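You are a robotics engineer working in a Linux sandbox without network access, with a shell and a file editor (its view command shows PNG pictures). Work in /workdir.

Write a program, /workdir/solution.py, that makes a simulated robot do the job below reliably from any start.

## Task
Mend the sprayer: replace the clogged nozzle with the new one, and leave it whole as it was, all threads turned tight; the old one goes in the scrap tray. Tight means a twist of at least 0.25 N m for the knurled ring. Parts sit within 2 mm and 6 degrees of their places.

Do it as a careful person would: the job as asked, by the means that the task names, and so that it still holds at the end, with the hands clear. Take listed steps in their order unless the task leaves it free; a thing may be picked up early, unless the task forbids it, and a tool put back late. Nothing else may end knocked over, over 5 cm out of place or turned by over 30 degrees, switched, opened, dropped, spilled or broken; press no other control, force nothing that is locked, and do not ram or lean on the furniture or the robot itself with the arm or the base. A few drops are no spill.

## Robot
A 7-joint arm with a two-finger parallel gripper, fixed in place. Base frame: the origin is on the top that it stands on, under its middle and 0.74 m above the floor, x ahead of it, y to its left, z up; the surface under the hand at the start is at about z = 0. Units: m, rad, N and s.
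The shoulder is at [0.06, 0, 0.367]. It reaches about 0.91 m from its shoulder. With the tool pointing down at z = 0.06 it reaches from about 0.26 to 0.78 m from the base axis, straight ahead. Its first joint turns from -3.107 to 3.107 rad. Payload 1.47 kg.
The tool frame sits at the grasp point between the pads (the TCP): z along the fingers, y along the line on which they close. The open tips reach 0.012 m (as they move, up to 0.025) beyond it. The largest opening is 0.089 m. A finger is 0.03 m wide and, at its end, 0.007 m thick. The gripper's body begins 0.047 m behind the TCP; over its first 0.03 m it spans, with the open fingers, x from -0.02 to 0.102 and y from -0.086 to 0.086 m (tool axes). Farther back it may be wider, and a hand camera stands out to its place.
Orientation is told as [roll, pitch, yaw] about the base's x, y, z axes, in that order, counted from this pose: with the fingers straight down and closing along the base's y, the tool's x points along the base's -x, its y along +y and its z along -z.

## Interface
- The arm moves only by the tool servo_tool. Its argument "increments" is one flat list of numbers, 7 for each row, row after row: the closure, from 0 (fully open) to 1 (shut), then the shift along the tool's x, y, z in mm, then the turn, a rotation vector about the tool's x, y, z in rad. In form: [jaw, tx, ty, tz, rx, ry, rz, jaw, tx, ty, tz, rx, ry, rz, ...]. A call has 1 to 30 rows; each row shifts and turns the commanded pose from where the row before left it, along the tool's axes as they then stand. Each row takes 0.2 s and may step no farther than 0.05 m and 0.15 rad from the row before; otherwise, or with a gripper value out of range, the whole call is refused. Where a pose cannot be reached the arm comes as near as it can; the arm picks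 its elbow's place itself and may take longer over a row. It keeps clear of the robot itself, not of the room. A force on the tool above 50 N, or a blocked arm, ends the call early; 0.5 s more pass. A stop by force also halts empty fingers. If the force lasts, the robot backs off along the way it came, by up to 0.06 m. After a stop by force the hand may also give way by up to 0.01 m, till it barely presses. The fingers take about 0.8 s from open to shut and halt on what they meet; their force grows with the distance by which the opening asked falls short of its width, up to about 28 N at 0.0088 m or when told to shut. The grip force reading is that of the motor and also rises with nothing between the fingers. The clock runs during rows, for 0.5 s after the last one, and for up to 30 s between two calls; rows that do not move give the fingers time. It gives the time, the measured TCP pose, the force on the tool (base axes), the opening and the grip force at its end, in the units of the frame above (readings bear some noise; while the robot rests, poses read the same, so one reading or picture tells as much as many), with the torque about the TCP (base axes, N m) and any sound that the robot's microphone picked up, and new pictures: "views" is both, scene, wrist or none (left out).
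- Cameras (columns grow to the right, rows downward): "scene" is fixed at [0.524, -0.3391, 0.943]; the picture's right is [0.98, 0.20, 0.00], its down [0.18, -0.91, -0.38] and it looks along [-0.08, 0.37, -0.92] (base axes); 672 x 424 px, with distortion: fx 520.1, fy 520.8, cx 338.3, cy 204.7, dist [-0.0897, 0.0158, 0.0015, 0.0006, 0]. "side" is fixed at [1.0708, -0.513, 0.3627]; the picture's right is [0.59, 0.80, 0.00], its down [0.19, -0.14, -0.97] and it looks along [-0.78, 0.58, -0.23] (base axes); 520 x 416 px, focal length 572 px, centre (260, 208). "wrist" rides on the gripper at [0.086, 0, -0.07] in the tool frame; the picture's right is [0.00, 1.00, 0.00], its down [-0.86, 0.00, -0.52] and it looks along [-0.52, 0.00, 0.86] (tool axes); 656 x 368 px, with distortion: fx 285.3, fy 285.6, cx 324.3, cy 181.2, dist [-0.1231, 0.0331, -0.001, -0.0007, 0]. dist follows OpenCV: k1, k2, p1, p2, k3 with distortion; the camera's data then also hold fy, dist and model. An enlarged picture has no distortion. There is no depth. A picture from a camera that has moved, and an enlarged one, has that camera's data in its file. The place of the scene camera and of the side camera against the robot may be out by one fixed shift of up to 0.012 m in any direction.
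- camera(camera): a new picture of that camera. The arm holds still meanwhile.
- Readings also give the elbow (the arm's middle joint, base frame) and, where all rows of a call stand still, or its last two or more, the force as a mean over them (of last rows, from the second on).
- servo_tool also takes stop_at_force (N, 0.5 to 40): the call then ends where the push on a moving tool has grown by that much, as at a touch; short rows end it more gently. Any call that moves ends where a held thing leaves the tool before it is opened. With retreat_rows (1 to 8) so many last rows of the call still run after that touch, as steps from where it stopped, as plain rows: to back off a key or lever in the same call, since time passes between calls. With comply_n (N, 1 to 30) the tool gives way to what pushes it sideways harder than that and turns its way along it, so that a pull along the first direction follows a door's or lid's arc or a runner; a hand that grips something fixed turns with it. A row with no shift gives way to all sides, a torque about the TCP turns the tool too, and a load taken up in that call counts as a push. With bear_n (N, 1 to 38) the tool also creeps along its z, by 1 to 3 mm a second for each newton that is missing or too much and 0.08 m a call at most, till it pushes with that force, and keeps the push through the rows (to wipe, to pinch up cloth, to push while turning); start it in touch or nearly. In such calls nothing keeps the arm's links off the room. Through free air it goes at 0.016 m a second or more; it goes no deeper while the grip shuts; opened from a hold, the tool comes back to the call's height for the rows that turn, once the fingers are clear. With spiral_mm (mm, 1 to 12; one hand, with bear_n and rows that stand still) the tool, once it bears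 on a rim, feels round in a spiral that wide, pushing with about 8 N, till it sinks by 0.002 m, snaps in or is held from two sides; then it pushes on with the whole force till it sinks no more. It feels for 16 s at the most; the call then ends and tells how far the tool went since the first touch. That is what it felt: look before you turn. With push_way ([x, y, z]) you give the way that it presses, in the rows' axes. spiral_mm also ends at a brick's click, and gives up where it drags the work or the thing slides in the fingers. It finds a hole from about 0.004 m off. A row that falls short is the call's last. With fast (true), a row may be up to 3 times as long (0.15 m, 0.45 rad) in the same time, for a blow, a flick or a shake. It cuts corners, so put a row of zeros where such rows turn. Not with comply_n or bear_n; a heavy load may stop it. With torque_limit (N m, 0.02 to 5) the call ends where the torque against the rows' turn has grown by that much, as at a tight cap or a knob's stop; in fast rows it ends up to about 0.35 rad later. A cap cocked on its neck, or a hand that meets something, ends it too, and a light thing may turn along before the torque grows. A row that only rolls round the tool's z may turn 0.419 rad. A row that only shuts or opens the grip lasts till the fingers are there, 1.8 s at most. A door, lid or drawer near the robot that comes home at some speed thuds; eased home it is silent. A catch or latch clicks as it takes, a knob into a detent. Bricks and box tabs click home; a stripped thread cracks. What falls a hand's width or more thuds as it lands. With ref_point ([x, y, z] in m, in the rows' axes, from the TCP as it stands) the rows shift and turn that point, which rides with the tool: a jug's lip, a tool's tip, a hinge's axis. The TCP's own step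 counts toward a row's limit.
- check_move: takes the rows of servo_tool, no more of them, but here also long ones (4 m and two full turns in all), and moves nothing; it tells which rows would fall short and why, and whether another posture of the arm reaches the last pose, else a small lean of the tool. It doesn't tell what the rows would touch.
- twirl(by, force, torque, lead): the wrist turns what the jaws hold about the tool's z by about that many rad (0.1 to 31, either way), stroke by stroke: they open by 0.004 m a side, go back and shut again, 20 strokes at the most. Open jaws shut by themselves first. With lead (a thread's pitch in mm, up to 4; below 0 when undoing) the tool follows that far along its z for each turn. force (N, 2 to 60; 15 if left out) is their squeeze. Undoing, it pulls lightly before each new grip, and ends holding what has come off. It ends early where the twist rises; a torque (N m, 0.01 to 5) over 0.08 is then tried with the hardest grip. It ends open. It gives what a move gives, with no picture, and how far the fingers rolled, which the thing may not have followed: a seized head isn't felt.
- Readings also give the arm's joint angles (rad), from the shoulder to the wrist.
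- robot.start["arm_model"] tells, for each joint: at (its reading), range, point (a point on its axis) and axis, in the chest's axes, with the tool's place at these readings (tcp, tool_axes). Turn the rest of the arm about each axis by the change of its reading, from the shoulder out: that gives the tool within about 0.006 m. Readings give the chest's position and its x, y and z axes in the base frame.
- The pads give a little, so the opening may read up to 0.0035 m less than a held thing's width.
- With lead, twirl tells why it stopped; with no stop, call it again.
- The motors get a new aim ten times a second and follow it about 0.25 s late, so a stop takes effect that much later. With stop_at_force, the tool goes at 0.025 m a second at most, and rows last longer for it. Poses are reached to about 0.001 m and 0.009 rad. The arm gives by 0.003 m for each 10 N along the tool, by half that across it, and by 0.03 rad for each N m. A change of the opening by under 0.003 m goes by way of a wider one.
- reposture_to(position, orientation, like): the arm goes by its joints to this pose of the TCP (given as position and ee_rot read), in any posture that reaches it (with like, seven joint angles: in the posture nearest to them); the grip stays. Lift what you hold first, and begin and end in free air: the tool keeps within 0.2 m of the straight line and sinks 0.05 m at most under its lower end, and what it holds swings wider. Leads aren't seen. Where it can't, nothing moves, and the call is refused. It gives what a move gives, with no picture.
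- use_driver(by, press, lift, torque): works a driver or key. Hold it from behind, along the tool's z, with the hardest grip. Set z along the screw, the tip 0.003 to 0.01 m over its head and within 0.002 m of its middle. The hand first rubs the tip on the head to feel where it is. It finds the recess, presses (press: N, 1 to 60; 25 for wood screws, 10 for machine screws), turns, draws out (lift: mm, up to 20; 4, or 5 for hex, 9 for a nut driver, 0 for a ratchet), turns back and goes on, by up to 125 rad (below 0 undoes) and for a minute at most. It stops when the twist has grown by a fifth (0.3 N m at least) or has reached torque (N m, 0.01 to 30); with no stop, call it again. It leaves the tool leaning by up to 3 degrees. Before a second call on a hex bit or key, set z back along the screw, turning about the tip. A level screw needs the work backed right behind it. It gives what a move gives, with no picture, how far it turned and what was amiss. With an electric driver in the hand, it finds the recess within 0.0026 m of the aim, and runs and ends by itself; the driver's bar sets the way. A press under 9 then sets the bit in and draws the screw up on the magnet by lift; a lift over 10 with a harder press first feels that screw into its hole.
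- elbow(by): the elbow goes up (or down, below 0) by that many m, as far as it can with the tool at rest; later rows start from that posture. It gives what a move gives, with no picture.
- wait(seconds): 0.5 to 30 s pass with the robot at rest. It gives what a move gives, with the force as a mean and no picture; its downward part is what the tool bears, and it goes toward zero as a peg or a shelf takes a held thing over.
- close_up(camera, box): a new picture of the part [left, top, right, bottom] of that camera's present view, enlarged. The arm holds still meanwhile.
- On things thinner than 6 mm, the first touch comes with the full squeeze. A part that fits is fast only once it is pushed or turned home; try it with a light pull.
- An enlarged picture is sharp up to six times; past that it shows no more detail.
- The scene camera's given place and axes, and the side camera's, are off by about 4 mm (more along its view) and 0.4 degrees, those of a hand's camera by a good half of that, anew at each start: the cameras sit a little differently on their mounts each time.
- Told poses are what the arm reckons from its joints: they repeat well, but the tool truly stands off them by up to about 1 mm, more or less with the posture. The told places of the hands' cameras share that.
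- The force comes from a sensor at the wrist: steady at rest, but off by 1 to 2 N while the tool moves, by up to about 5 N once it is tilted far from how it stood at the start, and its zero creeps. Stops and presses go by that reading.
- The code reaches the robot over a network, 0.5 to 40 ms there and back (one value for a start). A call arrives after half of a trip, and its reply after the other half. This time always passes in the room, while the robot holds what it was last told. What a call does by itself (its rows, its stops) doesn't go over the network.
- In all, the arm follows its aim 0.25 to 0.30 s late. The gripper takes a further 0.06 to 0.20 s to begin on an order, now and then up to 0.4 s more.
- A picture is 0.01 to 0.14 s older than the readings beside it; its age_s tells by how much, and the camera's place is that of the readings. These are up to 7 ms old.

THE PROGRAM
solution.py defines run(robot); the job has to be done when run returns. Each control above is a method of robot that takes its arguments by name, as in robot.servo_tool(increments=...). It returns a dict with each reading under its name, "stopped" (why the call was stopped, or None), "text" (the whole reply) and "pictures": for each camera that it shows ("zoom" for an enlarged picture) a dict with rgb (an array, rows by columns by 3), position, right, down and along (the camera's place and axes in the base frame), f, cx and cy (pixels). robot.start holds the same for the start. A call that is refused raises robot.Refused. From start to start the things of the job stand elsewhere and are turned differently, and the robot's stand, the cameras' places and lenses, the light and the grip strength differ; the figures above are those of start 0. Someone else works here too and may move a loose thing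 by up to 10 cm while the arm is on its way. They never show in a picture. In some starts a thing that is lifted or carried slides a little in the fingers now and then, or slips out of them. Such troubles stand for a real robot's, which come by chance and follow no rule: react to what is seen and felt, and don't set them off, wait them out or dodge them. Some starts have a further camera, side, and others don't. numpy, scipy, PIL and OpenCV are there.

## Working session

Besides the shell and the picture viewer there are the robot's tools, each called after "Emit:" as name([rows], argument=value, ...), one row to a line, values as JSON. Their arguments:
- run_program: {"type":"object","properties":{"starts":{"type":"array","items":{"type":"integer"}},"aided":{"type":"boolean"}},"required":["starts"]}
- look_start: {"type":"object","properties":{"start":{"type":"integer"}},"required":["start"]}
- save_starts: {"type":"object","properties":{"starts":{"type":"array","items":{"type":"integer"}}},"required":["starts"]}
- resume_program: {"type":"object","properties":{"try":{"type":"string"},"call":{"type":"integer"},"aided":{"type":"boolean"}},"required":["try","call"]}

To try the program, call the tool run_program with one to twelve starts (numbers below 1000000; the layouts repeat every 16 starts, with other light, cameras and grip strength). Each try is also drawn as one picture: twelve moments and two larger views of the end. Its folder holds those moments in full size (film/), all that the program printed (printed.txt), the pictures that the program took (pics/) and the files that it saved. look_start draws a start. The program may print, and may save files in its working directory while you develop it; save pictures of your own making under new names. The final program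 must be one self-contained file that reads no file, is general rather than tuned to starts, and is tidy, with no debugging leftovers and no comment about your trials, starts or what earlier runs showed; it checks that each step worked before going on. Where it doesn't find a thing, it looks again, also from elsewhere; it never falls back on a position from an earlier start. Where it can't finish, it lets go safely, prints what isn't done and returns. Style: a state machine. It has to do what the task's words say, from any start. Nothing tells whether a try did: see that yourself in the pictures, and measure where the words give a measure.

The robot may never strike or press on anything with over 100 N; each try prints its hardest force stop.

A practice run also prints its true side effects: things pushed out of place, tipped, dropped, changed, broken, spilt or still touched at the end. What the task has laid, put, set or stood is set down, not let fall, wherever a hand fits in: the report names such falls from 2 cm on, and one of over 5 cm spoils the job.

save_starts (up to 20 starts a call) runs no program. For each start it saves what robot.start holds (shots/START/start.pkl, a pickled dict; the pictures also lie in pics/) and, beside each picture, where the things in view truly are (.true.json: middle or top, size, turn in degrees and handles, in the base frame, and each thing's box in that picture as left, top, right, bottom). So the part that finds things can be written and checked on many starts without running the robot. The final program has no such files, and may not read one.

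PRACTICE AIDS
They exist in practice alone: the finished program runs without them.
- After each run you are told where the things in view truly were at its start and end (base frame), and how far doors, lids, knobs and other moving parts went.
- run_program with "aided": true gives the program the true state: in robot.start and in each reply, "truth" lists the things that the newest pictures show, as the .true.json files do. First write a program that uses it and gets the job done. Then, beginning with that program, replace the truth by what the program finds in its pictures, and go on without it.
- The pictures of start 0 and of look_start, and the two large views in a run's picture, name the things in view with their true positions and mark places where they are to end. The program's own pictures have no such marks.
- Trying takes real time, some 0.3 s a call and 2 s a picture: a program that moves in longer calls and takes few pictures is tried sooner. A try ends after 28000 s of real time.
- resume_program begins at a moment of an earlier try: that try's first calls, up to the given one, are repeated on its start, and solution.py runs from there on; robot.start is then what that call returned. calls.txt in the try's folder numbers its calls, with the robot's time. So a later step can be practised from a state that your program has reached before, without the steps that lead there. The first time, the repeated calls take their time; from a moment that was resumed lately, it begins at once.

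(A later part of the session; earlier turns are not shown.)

Emit:
run_program(starts=[1000,1001,1002,1003,1004,1005,1006,1007,1008,1009,1010,1011])

```text
start 1000: the program ran to its end; ended at 621 s after 341 calls; force stops 0; side effects: none; picture: runs/035_start1000/film.png
truly, at the start (base frame, m): new nozzle middle [0.336, -0.228, 0.021], turned -14.0 degrees; air cap middle [0.283, -0.177, 0.127], turned -45.0 degrees; knurled ring middle [0.283, -0.177, 0.106], turned -45.0 degrees; scrap tray top [0.453, -0.403, 0.004], turned -45.0 degrees; leaflet middle [0.558, -0.093, 0.133], turned -59.0 degrees; nozzle block middle [0.424, -0.24, 0.009], turned -45.0 degrees; scrap tray middle [0.453, -0.403, 0.014], turned -45.0 degrees
truly, at the end (base frame, m): new nozzle middle [0.283, -0.177, 0.107], turned -14.0 degrees; air cap middle [0.283, -0.177, 0.127], turned -45.0 degrees; knurled ring middle [0.283, -0.177, 0.106], turned -12.0 degrees; clogged nozzle middle [0.453, -0.402, 0.025], turned -59.0 degrees; scrap tray top [0.453, -0.403, 0.004], turned -45.0 degrees; scrap tray middle [0.453, -0.403, 0.014], turned -45.0 degrees; nozzle block middle [0.424, -0.24, 0.009], turned -45.0 degrees; leaflet middle [0.558, -0.093, 0.133], turned -59.0 degrees
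The sprayer is mended.

start 1001: the program ran to its end; ended at 647 s after 365 calls; force stops 0; side effects: none; picture: runs/035_start1001/film.png
truly, at the start (base frame, m): new nozzle middle [0.457, -0.011, 0.021], turned -164.0 degrees; air cap middle [0.375, 0.025, 0.127], turned 0.0 degrees; knurled ring middle [0.375, 0.025, 0.106], turned 0.0 degrees; scrap tray top [0.655, -0.015, 0.004], turned 0.0 degrees; leaflet middle [0.392, 0.312, 0.133], turned 1.0 degrees; nozzle block middle [0.52, 0.08, 0.009], turned 0.0 degrees
truly, at the end (base frame, m): new nozzle middle [0.375, 0.025, 0.107], turned -163.0 degrees; air cap middle [0.374, 0.025, 0.127], turned 0.0 degrees; knurled ring middle [0.375, 0.025, 0.106], turned 47.0 degrees; clogged nozzle middle [0.656, -0.016, 0.025], turned 109.0 degrees; scrap tray top [0.655, -0.015, 0.004], turned 0.0 degrees; scrap tray middle [0.655, -0.015, 0.014], turned 0.0 degrees; nozzle block middle [0.52, 0.08, 0.009], turned 0.0 degrees
Trouble: the knurled ring has slid in the fingers.
The sprayer is mended.

start 1002: the program ran to its end; ended at 626 s after 354 calls; force stops 0; side effects: none; picture: runs/035_start1002/film.png
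truly, at the start (base frame, m): new nozzle middle [0.445, -0.082, 0.021], turned 11.0 degrees; air cap middle [0.325, 0.025, 0.127], turned 0.0 degrees; knurled ring middle [0.325, 0.025, 0.106], turned 0.0 degrees; scrap tray top [0.605, -0.015, 0.004], turned 0.0 degrees; leaflet middle [0.284, 0.27, 0.133], turned -8.0 degrees
truly, at the end (base frame, m): new nozzle middle [0.325, 0.025, 0.107], turned 26.0 degrees; air cap middle [0.325, 0.025, 0.127], turned 0.0 degrees; knurled ring middle [0.325, 0.025, 0.106], turned 34.0 degrees; clogged nozzle middle [0.603, -0.017, 0.025], turned 119.0 degrees; scrap tray top [0.605, -0.015, 0.004], turned 0.0 degrees; scrap tray middle [0.605, -0.015, 0.014], turned 0.0 degrees; nozzle block middle [0.47, 0.08, 0.009], turned 0.0 degrees
The sprayer is mended.

start 1003: the program ran to its end; ended at 647 s after 365 calls; force stops 0; side effects: none; picture: runs/035_start1003/film.png
truly, at the start (base frame, m): new nozzle middle [0.224, -0.095, 0.021], turned 90.0 degrees; air cap middle [0.325, -0.025, 0.127], turned 0.0 degrees; knurled ring middle [0.325, -0.025, 0.106], turned 0.0 degrees; clogged nozzle middle [0.325, -0.025, 0.107], turned 0.0 degrees; scrap tray top [0.605, -0.065, 0.004], turned 0.0 degrees
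truly, at the end (base frame, m): new nozzle middle [0.325, -0.025, 0.107], turned 119.0 degrees; air cap middle [0.326, -0.025, 0.127], turned -1.0 degrees; knurled ring middle [0.325, -0.025, 0.106], turned 52.0 degrees; clogged nozzle middle [0.605, -0.065, 0.025], turned 135.0 degrees; scrap tray top [0.605, -0.065, 0.004], turned 0.0 degrees; scrap tray middle [0.605, -0.065, 0.014], turned 0.0 degrees; nozzle block middle [0.47, 0.03, 0.009], turned 0.0 degrees; leaflet middle [0.367, 0.203, 0.133], turned -3.0 degrees
The sprayer is mended.

start 1004: the program ran to its end; ended at 615 s after 337 calls; force stops 0; side effects: none; picture: runs/035_start1004/film.png
truly, at the start (base frame, m): new nozzle middle [0.541, 0.004, 0.021], turned 146.0 degrees; air cap middle [0.475, 0.125, 0.127], turned 0.0 degrees; knurled ring middle [0.475, 0.125, 0.106], turned 0.0 degrees; scrap tray top [0.755, 0.085, 0.004], turned 0.0 degrees; leaflet middle [0.42, 0.361, 0.133], turned 2.0 degrees; nozzle block middle [0.62, 0.18, 0.009], turned 0.0 degrees
truly, at the end (base frame, m): new nozzle middle [0.475, 0.125, 0.107], turned 161.0 degrees; air cap middle [0.475, 0.125, 0.127], turned 0.0 degrees; knurled ring middle [0.475, 0.125, 0.106], turned 59.0 degrees; clogged nozzle middle [0.757, 0.084, 0.025], turned 107.0 degrees; scrap tray top [0.755, 0.085, 0.004], turned 0.0 degrees; scrap tray middle [0.755, 0.085, 0.014], turned 0.0 degrees; nozzle block middle [0.62, 0.18, 0.009], turned 0.0 degrees
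The sprayer is mended.

start 1005: the program ran to its end; ended at 683 s after 389 calls; force stops 0; side effects: none; picture: runs/035_start1005/film.png
truly, at the start (base frame, m): new nozzle middle [0.353, 0.094, 0.021], turned -109.0 degrees; air cap middle [0.375, -0.025, 0.127], turned 0.0 degrees; knurled ring middle [0.375, -0.025, 0.106], turned 0.0 degrees; scrap tray top [0.655, -0.065, 0.004], turned 0.0 degrees
truly, at the end (base frame, m): new nozzle middle [0.375, -0.025, 0.107], turned -126.0 degrees; air cap middle [0.375, -0.026, 0.127], turned 0.0 degrees; knurled ring middle [0.375, -0.025, 0.106], turned 37.0 degrees; clogged nozzle middle [0.655, -0.066, 0.025], turned 134.0 degrees; scrap tray top [0.655, -0.065, 0.004], turned 0.0 degrees; scrap tray middle [0.655, -0.065, 0.014], turned 0.0 degrees; nozzle block middle [0.52, 0.03, 0.009], turned 0.0 degrees; leaflet middle [0.427, 0.253, 0.133], turned -6.0 degrees
The sprayer is mended.

start 1006: the program ran to its end; ended at 742 s after 439 calls; force stops 0; side effects: none; picture: runs/035_start1006/film.png
truly, at the start (base frame, m): new nozzle middle [0.52, 0.063, 0.021], turned 175.0 degrees; air cap middle [0.375, 0.075, 0.127], turned 0.0 degrees; knurled ring middle [0.375, 0.075, 0.106], turned 0.0 degrees; scrap tray top [0.655, 0.035, 0.004], turned 0.0 degrees
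truly, at the end (base frame, m): new nozzle middle [0.375, 0.075, 0.107], turned 175.0 degrees; air cap middle [0.375, 0.075, 0.127], turned 0.0 degrees; knurled ring middle [0.375, 0.075, 0.106], turned 10.0 degrees; clogged nozzle middle [0.655, 0.032, 0.025], turned -16.0 degrees; scrap tray top [0.655, 0.035, 0.004], turned 0.0 degrees; scrap tray middle [0.655, 0.035, 0.014], turned 0.0 degrees; nozzle block middle [0.52, 0.13, 0.009], turned 0.0 degrees
Trouble: the part slipped out of the fingers.
Trouble: the part slipped out of the fingers.
Trouble: the air cap has slid in the fingers.
Trouble: the part slipped out of the fingers.
The sprayer is mended.

start 1007: the program ran to its end; ended at 597 s after 341 calls; force stops 0; side effects: none; picture: runs/035_start1007/film.png
truly, at the start (base frame, m): new nozzle middle [0.436, -0.032, 0.021], turned 18.0 degrees; air cap middle [0.275, 0.075, 0.127], turned 0.0 degrees; knurled ring middle [0.275, 0.075, 0.106], turned 0.0 degrees; scrap tray top [0.555, 0.035, 0.004], turned 0.0 degrees
truly, at the end (base frame, m): new nozzle middle [0.275, 0.075, 0.107], turned 48.0 degrees; air cap middle [0.276, 0.075, 0.127], turned -1.0 degrees; knurled ring middle [0.275, 0.075, 0.106], turned 43.0 degrees; clogged nozzle middle [0.556, 0.035, 0.025], turned -31.0 degrees; scrap tray top [0.555, 0.035, 0.004], turned 0.0 degrees; scrap tray middle [0.555, 0.035, 0.014], turned 0.0 degrees; nozzle block middle [0.42, 0.13, 0.009], turned 0.0 degrees; leaflet middle [0.371, 0.333, 0.133], turned -13.0 degrees
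The sprayer is mended.

start 1008: the program ran to its end; ended at 630 s after 349 calls; force stops 0; side effects: none; picture: runs/035_start1008/film.png
truly, at the start (base frame, m): new nozzle middle [0.487, -0.02, 0.021], turned -143.0 degrees; air cap middle [0.325, 0.025, 0.127], turned 0.0 degrees; knurled ring middle [0.325, 0.025, 0.106], turned 0.0 degrees; scrap tray top [0.605, -0.015, 0.004], turned 0.0 degrees; scrap tray middle [0.605, -0.015, 0.014], turned 0.0 degrees
truly, at the end (base frame, m): new nozzle middle [0.325, 0.025, 0.107], turned -128.0 degrees; air cap middle [0.325, 0.025, 0.127], turned 0.0 degrees; knurled ring middle [0.325, 0.025, 0.106], turned 32.0 degrees; clogged nozzle middle [0.607, -0.015, 0.025], turned 0.0 degrees; scrap tray top [0.605, -0.015, 0.004], turned 0.0 degrees; scrap tray middle [0.605, -0.015, 0.014], turned 0.0 degrees; nozzle block middle [0.47, 0.08, 0.009], turned 0.0 degrees; leaflet middle [0.365, 0.284, 0.133], turned -6.0 degrees
The sprayer is mended.

start 1009: the program ran to its end; ended at 719 s after 401 calls; force stops 0; side effects: none; picture: runs/035_start1009/film.png
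truly, at the start (base frame, m): new nozzle middle [0.464, 0.233, 0.01], turned 175.0 degrees; air cap middle [0.325, 0.075, 0.127], turned 0.0 degrees; knurled ring middle [0.325, 0.075, 0.106], turned 0.0 degrees; clogged nozzle middle [0.325, 0.075, 0.107], turned 0.0 degrees; scrap tray top [0.605, 0.035, 0.004], turned 0.0 degrees; leaflet middle [0.337, 0.383, 0.133], turned -12.0 degrees; nozzle block middle [0.492, 0.171, 0.009], turned 15.0 degrees; scrap tray middle [0.605, 0.035, 0.014], turned 0.0 degrees
truly, at the end (base frame, m): new nozzle middle [0.325, 0.075, 0.107], turned 56.0 degrees; air cap middle [0.325, 0.074, 0.127], turned 0.0 degrees; knurled ring middle [0.325, 0.075, 0.106], turned 35.0 degrees; clogged nozzle middle [0.605, 0.035, 0.025], turned 119.0 degrees; scrap tray top [0.605, 0.035, 0.004], turned 0.0 degrees; scrap tray middle [0.605, 0.035, 0.014], turned 0.0 degrees; nozzle block middle [0.492, 0.171, 0.009], turned 15.0 degrees
Trouble: the baffle ring has moved.
The sprayer is mended.

start 1010: the program ran to its end; ended at 599 s after 336 calls; force stops 0; side effects: none; picture: runs/035_start1010/film.png
truly, at the start (base frame, m): new nozzle middle [0.554, 0.141, 0.021], turned 135.0 degrees; air cap middle [0.425, 0.025, 0.127], turned 0.0 degrees; knurled ring middle [0.425, 0.025, 0.106], turned 0.0 degrees; scrap tray top [0.705, -0.015, 0.004], turned 0.0 degrees
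truly, at the end (base frame, m): new nozzle middle [0.425, 0.025, 0.107], turned 123.0 degrees; air cap middle [0.425, 0.025, 0.127], turned 0.0 degrees; knurled ring middle [0.425, 0.025, 0.106], turned 38.0 degrees; clogged nozzle middle [0.706, -0.016, 0.025], turned -12.0 degrees; scrap tray top [0.705, -0.015, 0.004], turned 0.0 degrees; scrap tray middle [0.705, -0.015, 0.014], turned 0.0 degrees; nozzle block middle [0.57, 0.08, 0.009], turned 0.0 degrees; leaflet middle [0.499, 0.281, 0.133], turned -2.0 degrees
Trouble: the knurled ring has slid in the fingers.
The sprayer is mended.

start 1011: the program ran to its end; ended at 599 s after 342 calls; force stops 0; side effects: none; picture: runs/035_start1011/film.png
truly, at the start (base frame, m): new nozzle middle [0.527, 0.25, 0.021], turned 156.0 degrees; air cap middle [0.375, 0.125, 0.127], turned 0.0 degrees; knurled ring middle [0.375, 0.125, 0.106], turned 0.0 degrees; scrap tray top [0.655, 0.085, 0.004], turned 0.0 degrees; scrap tray middle [0.655, 0.085, 0.014], turned 0.0 degrees
truly, at the end (base frame, m): new nozzle middle [0.375, 0.125, 0.107], turned 156.0 degrees; air cap middle [0.376, 0.125, 0.127], turned 0.0 degrees; knurled ring middle [0.375, 0.125, 0.106], turned 14.0 degrees; clogged nozzle middle [0.655, 0.085, 0.025], turned -15.0 degrees; scrap tray top [0.655, 0.085, 0.004], turned 0.0 degrees; scrap tray middle [0.655, 0.085, 0.014], turned 0.0 degrees; nozzle block middle [0.52, 0.18, 0.009], turned 0.0 degrees
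The sprayer is mended.
```

```bash
cd /workdir; ls runs/035_start1006 runs/035_start1006/film | head -30; grep -i twirl runs/035_start1006/calls.txt | cut -c1-300
```

```text
runs/035_start1006:
calls.txt
film
film.png
pics
printed.txt
solution.py

runs/035_start1006/film:
00_0s.png
01_25s.png
02_49s.png
03_89s.png
04_131s.png
05_173s.png
06_218s.png
07_271s.png
08_341s.png
09_452s.png
10_559s.png
11_742s.png
413 682.1 s twirl
414 717.0 s twirl
```

View /workdir/runs/035_start1006/film.png

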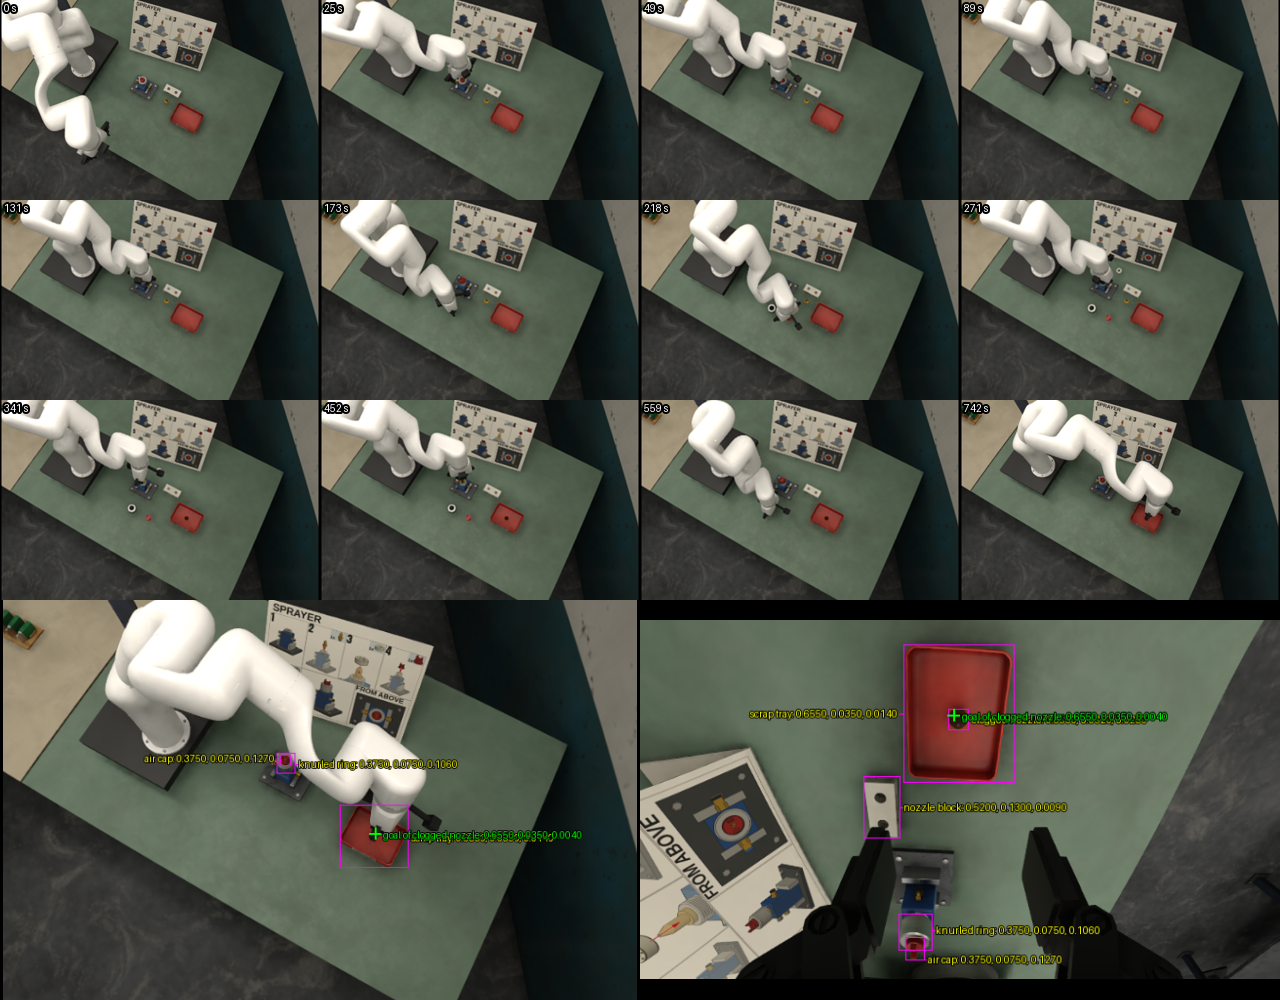

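Emit:
run_program(starts=[1012,1013,1014,1015,1016,1017,1018,1019,1020,1021,1022,1023])

```text
start 1012: the program ran to its end; ended at 592 s after 331 calls; force stops 0; side effects: none; picture: runs/036_start1012/film.png
truly, at the start (base frame, m): new nozzle middle [0.59, 0.048, 0.021], turned -21.0 degrees; air cap middle [0.475, 0.075, 0.127], turned 0.0 degrees; knurled ring middle [0.475, 0.075, 0.106], turned 0.0 degrees; scrap tray top [0.755, 0.035, 0.004], turned 0.0 degrees; leaflet middle [0.427, 0.356, 0.133], turned 7.0 degrees
truly, at the end (base frame, m): new nozzle middle [0.475, 0.075, 0.107], turned -21.0 degrees; air cap middle [0.475, 0.075, 0.127], turned 0.0 degrees; knurled ring middle [0.475, 0.075, 0.106], turned 36.0 degrees; clogged nozzle middle [0.756, 0.033, 0.025], turned 131.0 degrees; scrap tray top [0.755, 0.035, 0.004], turned 0.0 degrees; scrap tray middle [0.755, 0.035, 0.014], turned 0.0 degrees; nozzle block middle [0.62, 0.13, 0.009], turned 0.0 degrees
The sprayer is mended.

start 1013: the program ran to its end; ended at 710 s after 406 calls; force stops 0; side effects: none; picture: runs/036_start1013/film.png
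truly, at the start (base frame, m): new nozzle middle [0.265, 0.001, 0.021], turned -55.0 degrees; air cap middle [0.325, 0.125, 0.127], turned 0.0 degrees; knurled ring middle [0.325, 0.125, 0.106], turned 0.0 degrees; clogged nozzle middle [0.325, 0.125, 0.107], turned 0.0 degrees; scrap tray top [0.605, 0.085, 0.004], turned 0.0 degrees; leaflet middle [0.394, 0.406, 0.133], turned -10.0 degrees; nozzle block middle [0.47, 0.18, 0.009], turned 0.0 degrees; scrap tray middle [0.605, 0.085, 0.014], turned 0.0 degrees
truly, at the end (base frame, m): new nozzle middle [0.325, 0.125, 0.107], turned -40.0 degrees; air cap middle [0.325, 0.125, 0.127], turned 0.0 degrees; knurled ring middle [0.325, 0.125, 0.106], turned 29.0 degrees; clogged nozzle middle [0.606, 0.082, 0.025], turned 135.0 degrees; scrap tray top [0.605, 0.085, 0.004], turned 0.0 degrees; scrap tray middle [0.605, 0.085, 0.014], turned 0.0 degrees; nozzle block middle [0.47, 0.18, 0.009], turned 0.0 degrees; leaflet middle [0.394, 0.406, 0.133], turned -10.0 degrees
The sprayer is mended.

start 1014: the program ran to its end; ended at 641 s after 350 calls; force stops 0; side effects: none; picture: runs/036_start1014/film.png
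truly, at the start (base frame, m): new nozzle middle [0.407, 0.001, 0.021], turned 89.0 degrees; air cap middle [0.325, 0.075, 0.127], turned 0.0 degrees; knurled ring middle [0.325, 0.075, 0.106], turned 0.0 degrees; scrap tray top [0.605, 0.035, 0.004], turned 0.0 degrees
truly, at the end (base frame, m): new nozzle middle [0.325, 0.075, 0.107], turned 90.0 degrees; air cap middle [0.326, 0.075, 0.127], turned 0.0 degrees; knurled ring middle [0.325, 0.075, 0.106], turned 37.0 degrees; clogged nozzle middle [0.605, 0.035, 0.025], turned 113.0 degrees; scrap tray top [0.605, 0.035, 0.004], turned 0.0 degrees; scrap tray middle [0.605, 0.035, 0.014], turned 0.0 degrees; nozzle block middle [0.47, 0.13, 0.009], turned 0.0 degrees; leaflet middle [0.427, 0.315, 0.133], turned -3.0 degrees
The sprayer is mended.

start 1015: the program ran to its end; ended at 649 s after 366 calls; force stops 0; side effects: none; picture: runs/036_start1015/film.png
truly, at the start (base frame, m): new nozzle middle [0.453, 0.048, 0.021], turned 133.0 degrees; air cap middle [0.325, 0.125, 0.127], turned 0.0 degrees; knurled ring middle [0.325, 0.125, 0.106], turned 0.0 degrees; clogged nozzle middle [0.325, 0.125, 0.107], turned 0.0 degrees; scrap tray top [0.605, 0.085, 0.004], turned 0.0 degrees; nozzle block middle [0.47, 0.18, 0.009], turned 0.0 degrees; scrap tray middle [0.605, 0.085, 0.014], turned 0.0 degrees
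truly, at the end (base frame, m): new nozzle middle [0.325, 0.125, 0.107], turned 145.0 degrees; air cap middle [0.325, 0.125, 0.127], turned -1.0 degrees; knurled ring middle [0.325, 0.125, 0.106], turned 42.0 degrees; clogged nozzle middle [0.605, 0.086, 0.025], turned -35.0 degrees; scrap tray top [0.605, 0.085, 0.004], turned 0.0 degrees; scrap tray middle [0.605, 0.085, 0.014], turned 0.0 degrees; nozzle block middle [0.47, 0.18, 0.009], turned 0.0 degrees; leaflet middle [0.387, 0.441, 0.133], turned -7.0 degrees
Trouble: the new nozzle has moved.
The sprayer is mended.

start 1016: the program ran to its end; ended at 706 s after 388 calls; force stops 0; side effects: none; picture: runs/036_start1016/film.png
truly, at the start (base frame, m): new nozzle middle [0.336, -0.228, 0.021], turned -14.0 degrees; air cap middle [0.283, -0.177, 0.127], turned -45.0 degrees; knurled ring middle [0.283, -0.177, 0.106], turned -45.0 degrees; scrap tray top [0.453, -0.403, 0.004], turned -45.0 degrees; leaflet middle [0.558, -0.093, 0.133], turned -59.0 degrees; nozzle block middle [0.424, -0.24, 0.009], turned -45.0 degrees
truly, at the end (base frame, m): new nozzle middle [0.283, -0.177, 0.107], turned -14.0 degrees; air cap middle [0.283, -0.177, 0.127], turned -44.0 degrees; knurled ring middle [0.283, -0.177, 0.106], turned -127.0 degrees; clogged nozzle middle [0.454, -0.402, 0.025], turned -56.0 degrees; scrap tray top [0.453, -0.403, 0.004], turned -45.0 degrees; scrap tray middle [0.453, -0.403, 0.014], turned -45.0 degrees; nozzle block middle [0.424, -0.24, 0.009], turned -45.0 degrees; leaflet middle [0.558, -0.093, 0.133], turned -59.0 degrees
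Trouble: the part slipped out of the fingers.
The sprayer is mended.

start 1017: the program ran to its end; ended at 595 s after 337 calls; force stops 0; side effects: none; picture: runs/036_start1017/film.png
truly, at the start (base frame, m): new nozzle middle [0.457, -0.011, 0.021], turned -164.0 degrees; air cap middle [0.375, 0.025, 0.127], turned 0.0 degrees; knurled ring middle [0.375, 0.025, 0.106], turned 0.0 degrees; scrap tray top [0.655, -0.015, 0.004], turned 0.0 degrees
truly, at the end (base frame, m): new nozzle middle [0.375, 0.025, 0.107], turned -164.0 degrees; air cap middle [0.375, 0.025, 0.127], turned 0.0 degrees; knurled ring middle [0.375, 0.025, 0.106], turned 30.0 degrees; clogged nozzle middle [0.655, -0.014, 0.025], turned -29.0 degrees; scrap tray top [0.655, -0.015, 0.004], turned 0.0 degrees; scrap tray middle [0.655, -0.015, 0.014], turned 0.0 degrees; nozzle block middle [0.52, 0.08, 0.009], turned 0.0 degrees; leaflet middle [0.392, 0.312, 0.133], turned 1.0 degrees
The sprayer is mended.

start 1018: the program ran to its end; ended at 706 s after 413 calls; force stops 0; side effects: none; picture: runs/036_start1018/film.png
truly, at the start (base frame, m): new nozzle middle [0.445, -0.082, 0.021], turned 11.0 degrees; air cap middle [0.325, 0.025, 0.127], turned 0.0 degrees; knurled ring middle [0.325, 0.025, 0.106], turned 0.0 degrees; scrap tray top [0.605, -0.015, 0.004], turned 0.0 degrees; nozzle block middle [0.47, 0.08, 0.009], turned 0.0 degrees
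truly, at the end (base frame, m): new nozzle middle [0.325, 0.025, 0.107], turned 27.0 degrees; air cap middle [0.325, 0.025, 0.127], turned 3.0 degrees; knurled ring middle [0.325, 0.025, 0.106], turned 101.0 degrees; clogged nozzle middle [0.605, -0.017, 0.025], turned -15.0 degrees; scrap tray top [0.605, -0.015, 0.004], turned 0.0 degrees; scrap tray middle [0.605, -0.015, 0.014], turned 0.0 degrees; nozzle block middle [0.47, 0.08, 0.009], turned 0.0 degrees
Trouble: the part slipped out of the fingers.
Trouble: the air cap has slid in the fingers.
The sprayer is mended.

start 1019: the program ran to its end; ended at 663 s after 376 calls; force stops 0; side effects: none; picture: runs/036_start1019/film.png
truly, at the start (base frame, m): new nozzle middle [0.224, -0.095, 0.021], turned 90.0 degrees; air cap middle [0.325, -0.025, 0.127], turned 0.0 degrees; knurled ring middle [0.325, -0.025, 0.106], turned 0.0 degrees; scrap tray top [0.605, -0.065, 0.004], turned 0.0 degrees; leaflet middle [0.367, 0.203, 0.133], turned -3.0 degrees; nozzle block middle [0.47, 0.03, 0.009], turned 0.0 degrees
truly, at the end (base frame, m): new nozzle middle [0.325, -0.025, 0.107], turned 117.0 degrees; air cap middle [0.325, -0.025, 0.127], turned 0.0 degrees; knurled ring middle [0.325, -0.025, 0.106], turned 8.0 degrees; clogged nozzle middle [0.606, -0.065, 0.025], turned -30.0 degrees; scrap tray top [0.605, -0.065, 0.004], turned 0.0 degrees; scrap tray middle [0.605, -0.065, 0.014], turned 0.0 degrees; nozzle block middle [0.47, 0.03, 0.009], turned 0.0 degrees; leaflet middle [0.367, 0.203, 0.133], turned -3.0 degrees
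The sprayer is mended.

start 1020: the program ran to its end; ended at 797 s after 465 calls; force stops 0; side effects: none; picture: runs/036_start1020/film.png
truly, at the start (base frame, m): new nozzle middle [0.541, 0.004, 0.021], turned 146.0 degrees; air cap middle [0.475, 0.125, 0.127], turned 0.0 degrees; knurled ring middle [0.475, 0.125, 0.106], turned 0.0 degrees; scrap tray top [0.755, 0.085, 0.004], turned 0.0 degrees; leaflet middle [0.42, 0.361, 0.133], turned 2.0 degrees
truly, at the end (base frame, m): new nozzle middle [0.475, 0.125, 0.107], turned -156.0 degrees; air cap middle [0.475, 0.125, 0.127], turned 0.0 degrees; knurled ring middle [0.475, 0.125, 0.106], turned 44.0 degrees; clogged nozzle middle [0.755, 0.08, 0.025], turned 123.0 degrees; scrap tray top [0.755, 0.085, 0.004], turned 0.0 degrees; scrap tray middle [0.755, 0.085, 0.014], turned 0.0 degrees; nozzle block middle [0.62, 0.18, 0.009], turned 0.0 degrees
Trouble: the part slipped out of the fingers.
Trouble: the part slipped out of the fingers.
The sprayer is mended.

start 1021: the program ran to its end; ended at 686 s after 382 calls; force stops 0; side effects: none; picture: runs/036_start1021/film.png
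truly, at the start (base frame, m): new nozzle middle [0.353, 0.094, 0.021], turned -109.0 degrees; air cap middle [0.375, -0.025, 0.127], turned 0.0 degrees; knurled ring middle [0.375, -0.025, 0.106], turned 0.0 degrees; clogged nozzle middle [0.375, -0.025, 0.107], turned 0.0 degrees; scrap tray top [0.655, -0.065, 0.004], turned 0.0 degrees; nozzle block middle [0.52, 0.03, 0.009], turned 0.0 degrees; scrap tray middle [0.655, -0.065, 0.014], turned 0.0 degrees; leaflet middle [0.427, 0.253, 0.133], turned -6.0 degrees
truly, at the end (base frame, m): new nozzle middle [0.375, -0.025, 0.107], turned -125.0 degrees; air cap middle [0.375, -0.025, 0.127], turned 0.0 degrees; knurled ring middle [0.375, -0.025, 0.106], turned 50.0 degrees; clogged nozzle middle [0.654, -0.065, 0.025], turned -31.0 degrees; scrap tray top [0.655, -0.065, 0.004], turned 0.0 degrees; scrap tray middle [0.655, -0.065, 0.014], turned 0.0 degrees; nozzle block middle [0.52, 0.03, 0.009], turned 0.0 degrees; leaflet middle [0.427, 0.253, 0.133], turned -6.0 degrees
The sprayer is mended.

start 1022: the program ran to its end; ended at 622 s after 351 calls; force stops 0; side effects: none; picture: runs/036_start1022/film.png
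truly, at the start (base frame, m): new nozzle middle [0.52, 0.063, 0.021], turned 175.0 degrees; air cap middle [0.375, 0.075, 0.127], turned 0.0 degrees; knurled ring middle [0.375, 0.075, 0.106], turned 0.0 degrees; clogged nozzle middle [0.375, 0.075, 0.107], turned 0.0 degrees; scrap tray top [0.655, 0.035, 0.004], turned 0.0 degrees; nozzle block middle [0.52, 0.13, 0.009], turned 0.0 degrees; leaflet middle [0.378, 0.365, 0.133], turned 10.0 degrees; scrap tray middle [0.655, 0.035, 0.014], turned 0.0 degrees
truly, at the end (base frame, m): new nozzle middle [0.375, 0.075, 0.107], turned 176.0 degrees; air cap middle [0.375, 0.074, 0.127], turned 1.0 degrees; knurled ring middle [0.375, 0.075, 0.106], turned 24.0 degrees; clogged nozzle middle [0.655, 0.006, 0.025], turned 31.0 degrees; scrap tray top [0.655, 0.035, 0.004], turned 0.0 degrees; scrap tray middle [0.655, 0.035, 0.014], turned 0.0 degrees; nozzle block middle [0.52, 0.13, 0.009], turned 0.0 degrees
Trouble: the knurled ring has slid in the fingers.
The sprayer is mended.

start 1023: the program ran to its end; ended at 642 s after 352 calls; force stops 0; side effects: none; picture: runs/036_start1023/film.png
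truly, at the start (base frame, m): new nozzle middle [0.436, -0.033, 0.021], turned 18.0 degrees; air cap middle [0.275, 0.075, 0.127], turned 0.0 degrees; knurled ring middle [0.275, 0.075, 0.106], turned 0.0 degrees; scrap tray top [0.555, 0.035, 0.004], turned 0.0 degrees; scrap tray middle [0.555, 0.035, 0.014], turned 0.0 degrees; nozzle block middle [0.42, 0.13, 0.009], turned 0.0 degrees
truly, at the end (base frame, m): new nozzle middle [0.275, 0.075, 0.107], turned 48.0 degrees; air cap middle [0.275, 0.075, 0.127], turned -1.0 degrees; knurled ring middle [0.275, 0.075, 0.106], turned 59.0 degrees; clogged nozzle middle [0.555, 0.037, 0.025], turned -31.0 degrees; scrap tray top [0.555, 0.035, 0.004], turned 0.0 degrees; scrap tray middle [0.555, 0.035, 0.014], turned 0.0 degrees; nozzle block middle [0.42, 0.13, 0.009], turned 0.0 degrees; leaflet middle [0.371, 0.333, 0.133], turned -13.0 degrees
The sprayer is mended.
```

```bash
cd /workdir && md5sum solution.py && wc -l solution.py && python3 -m py_compile solution.py && echo compiled && grep -nE "open\(|truth|pickle|imwrite|\.save\(" solution.py; ls runs | tail -3; ls runs/036 | head -20
```

```text
cbd1e6ec27c860892e351bda0d31c99e  solution.py
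1644 solution.py
compiled
036_start1021
036_start1022
036_start1023ls: cannot access 'runs/036': No such file or directory
```

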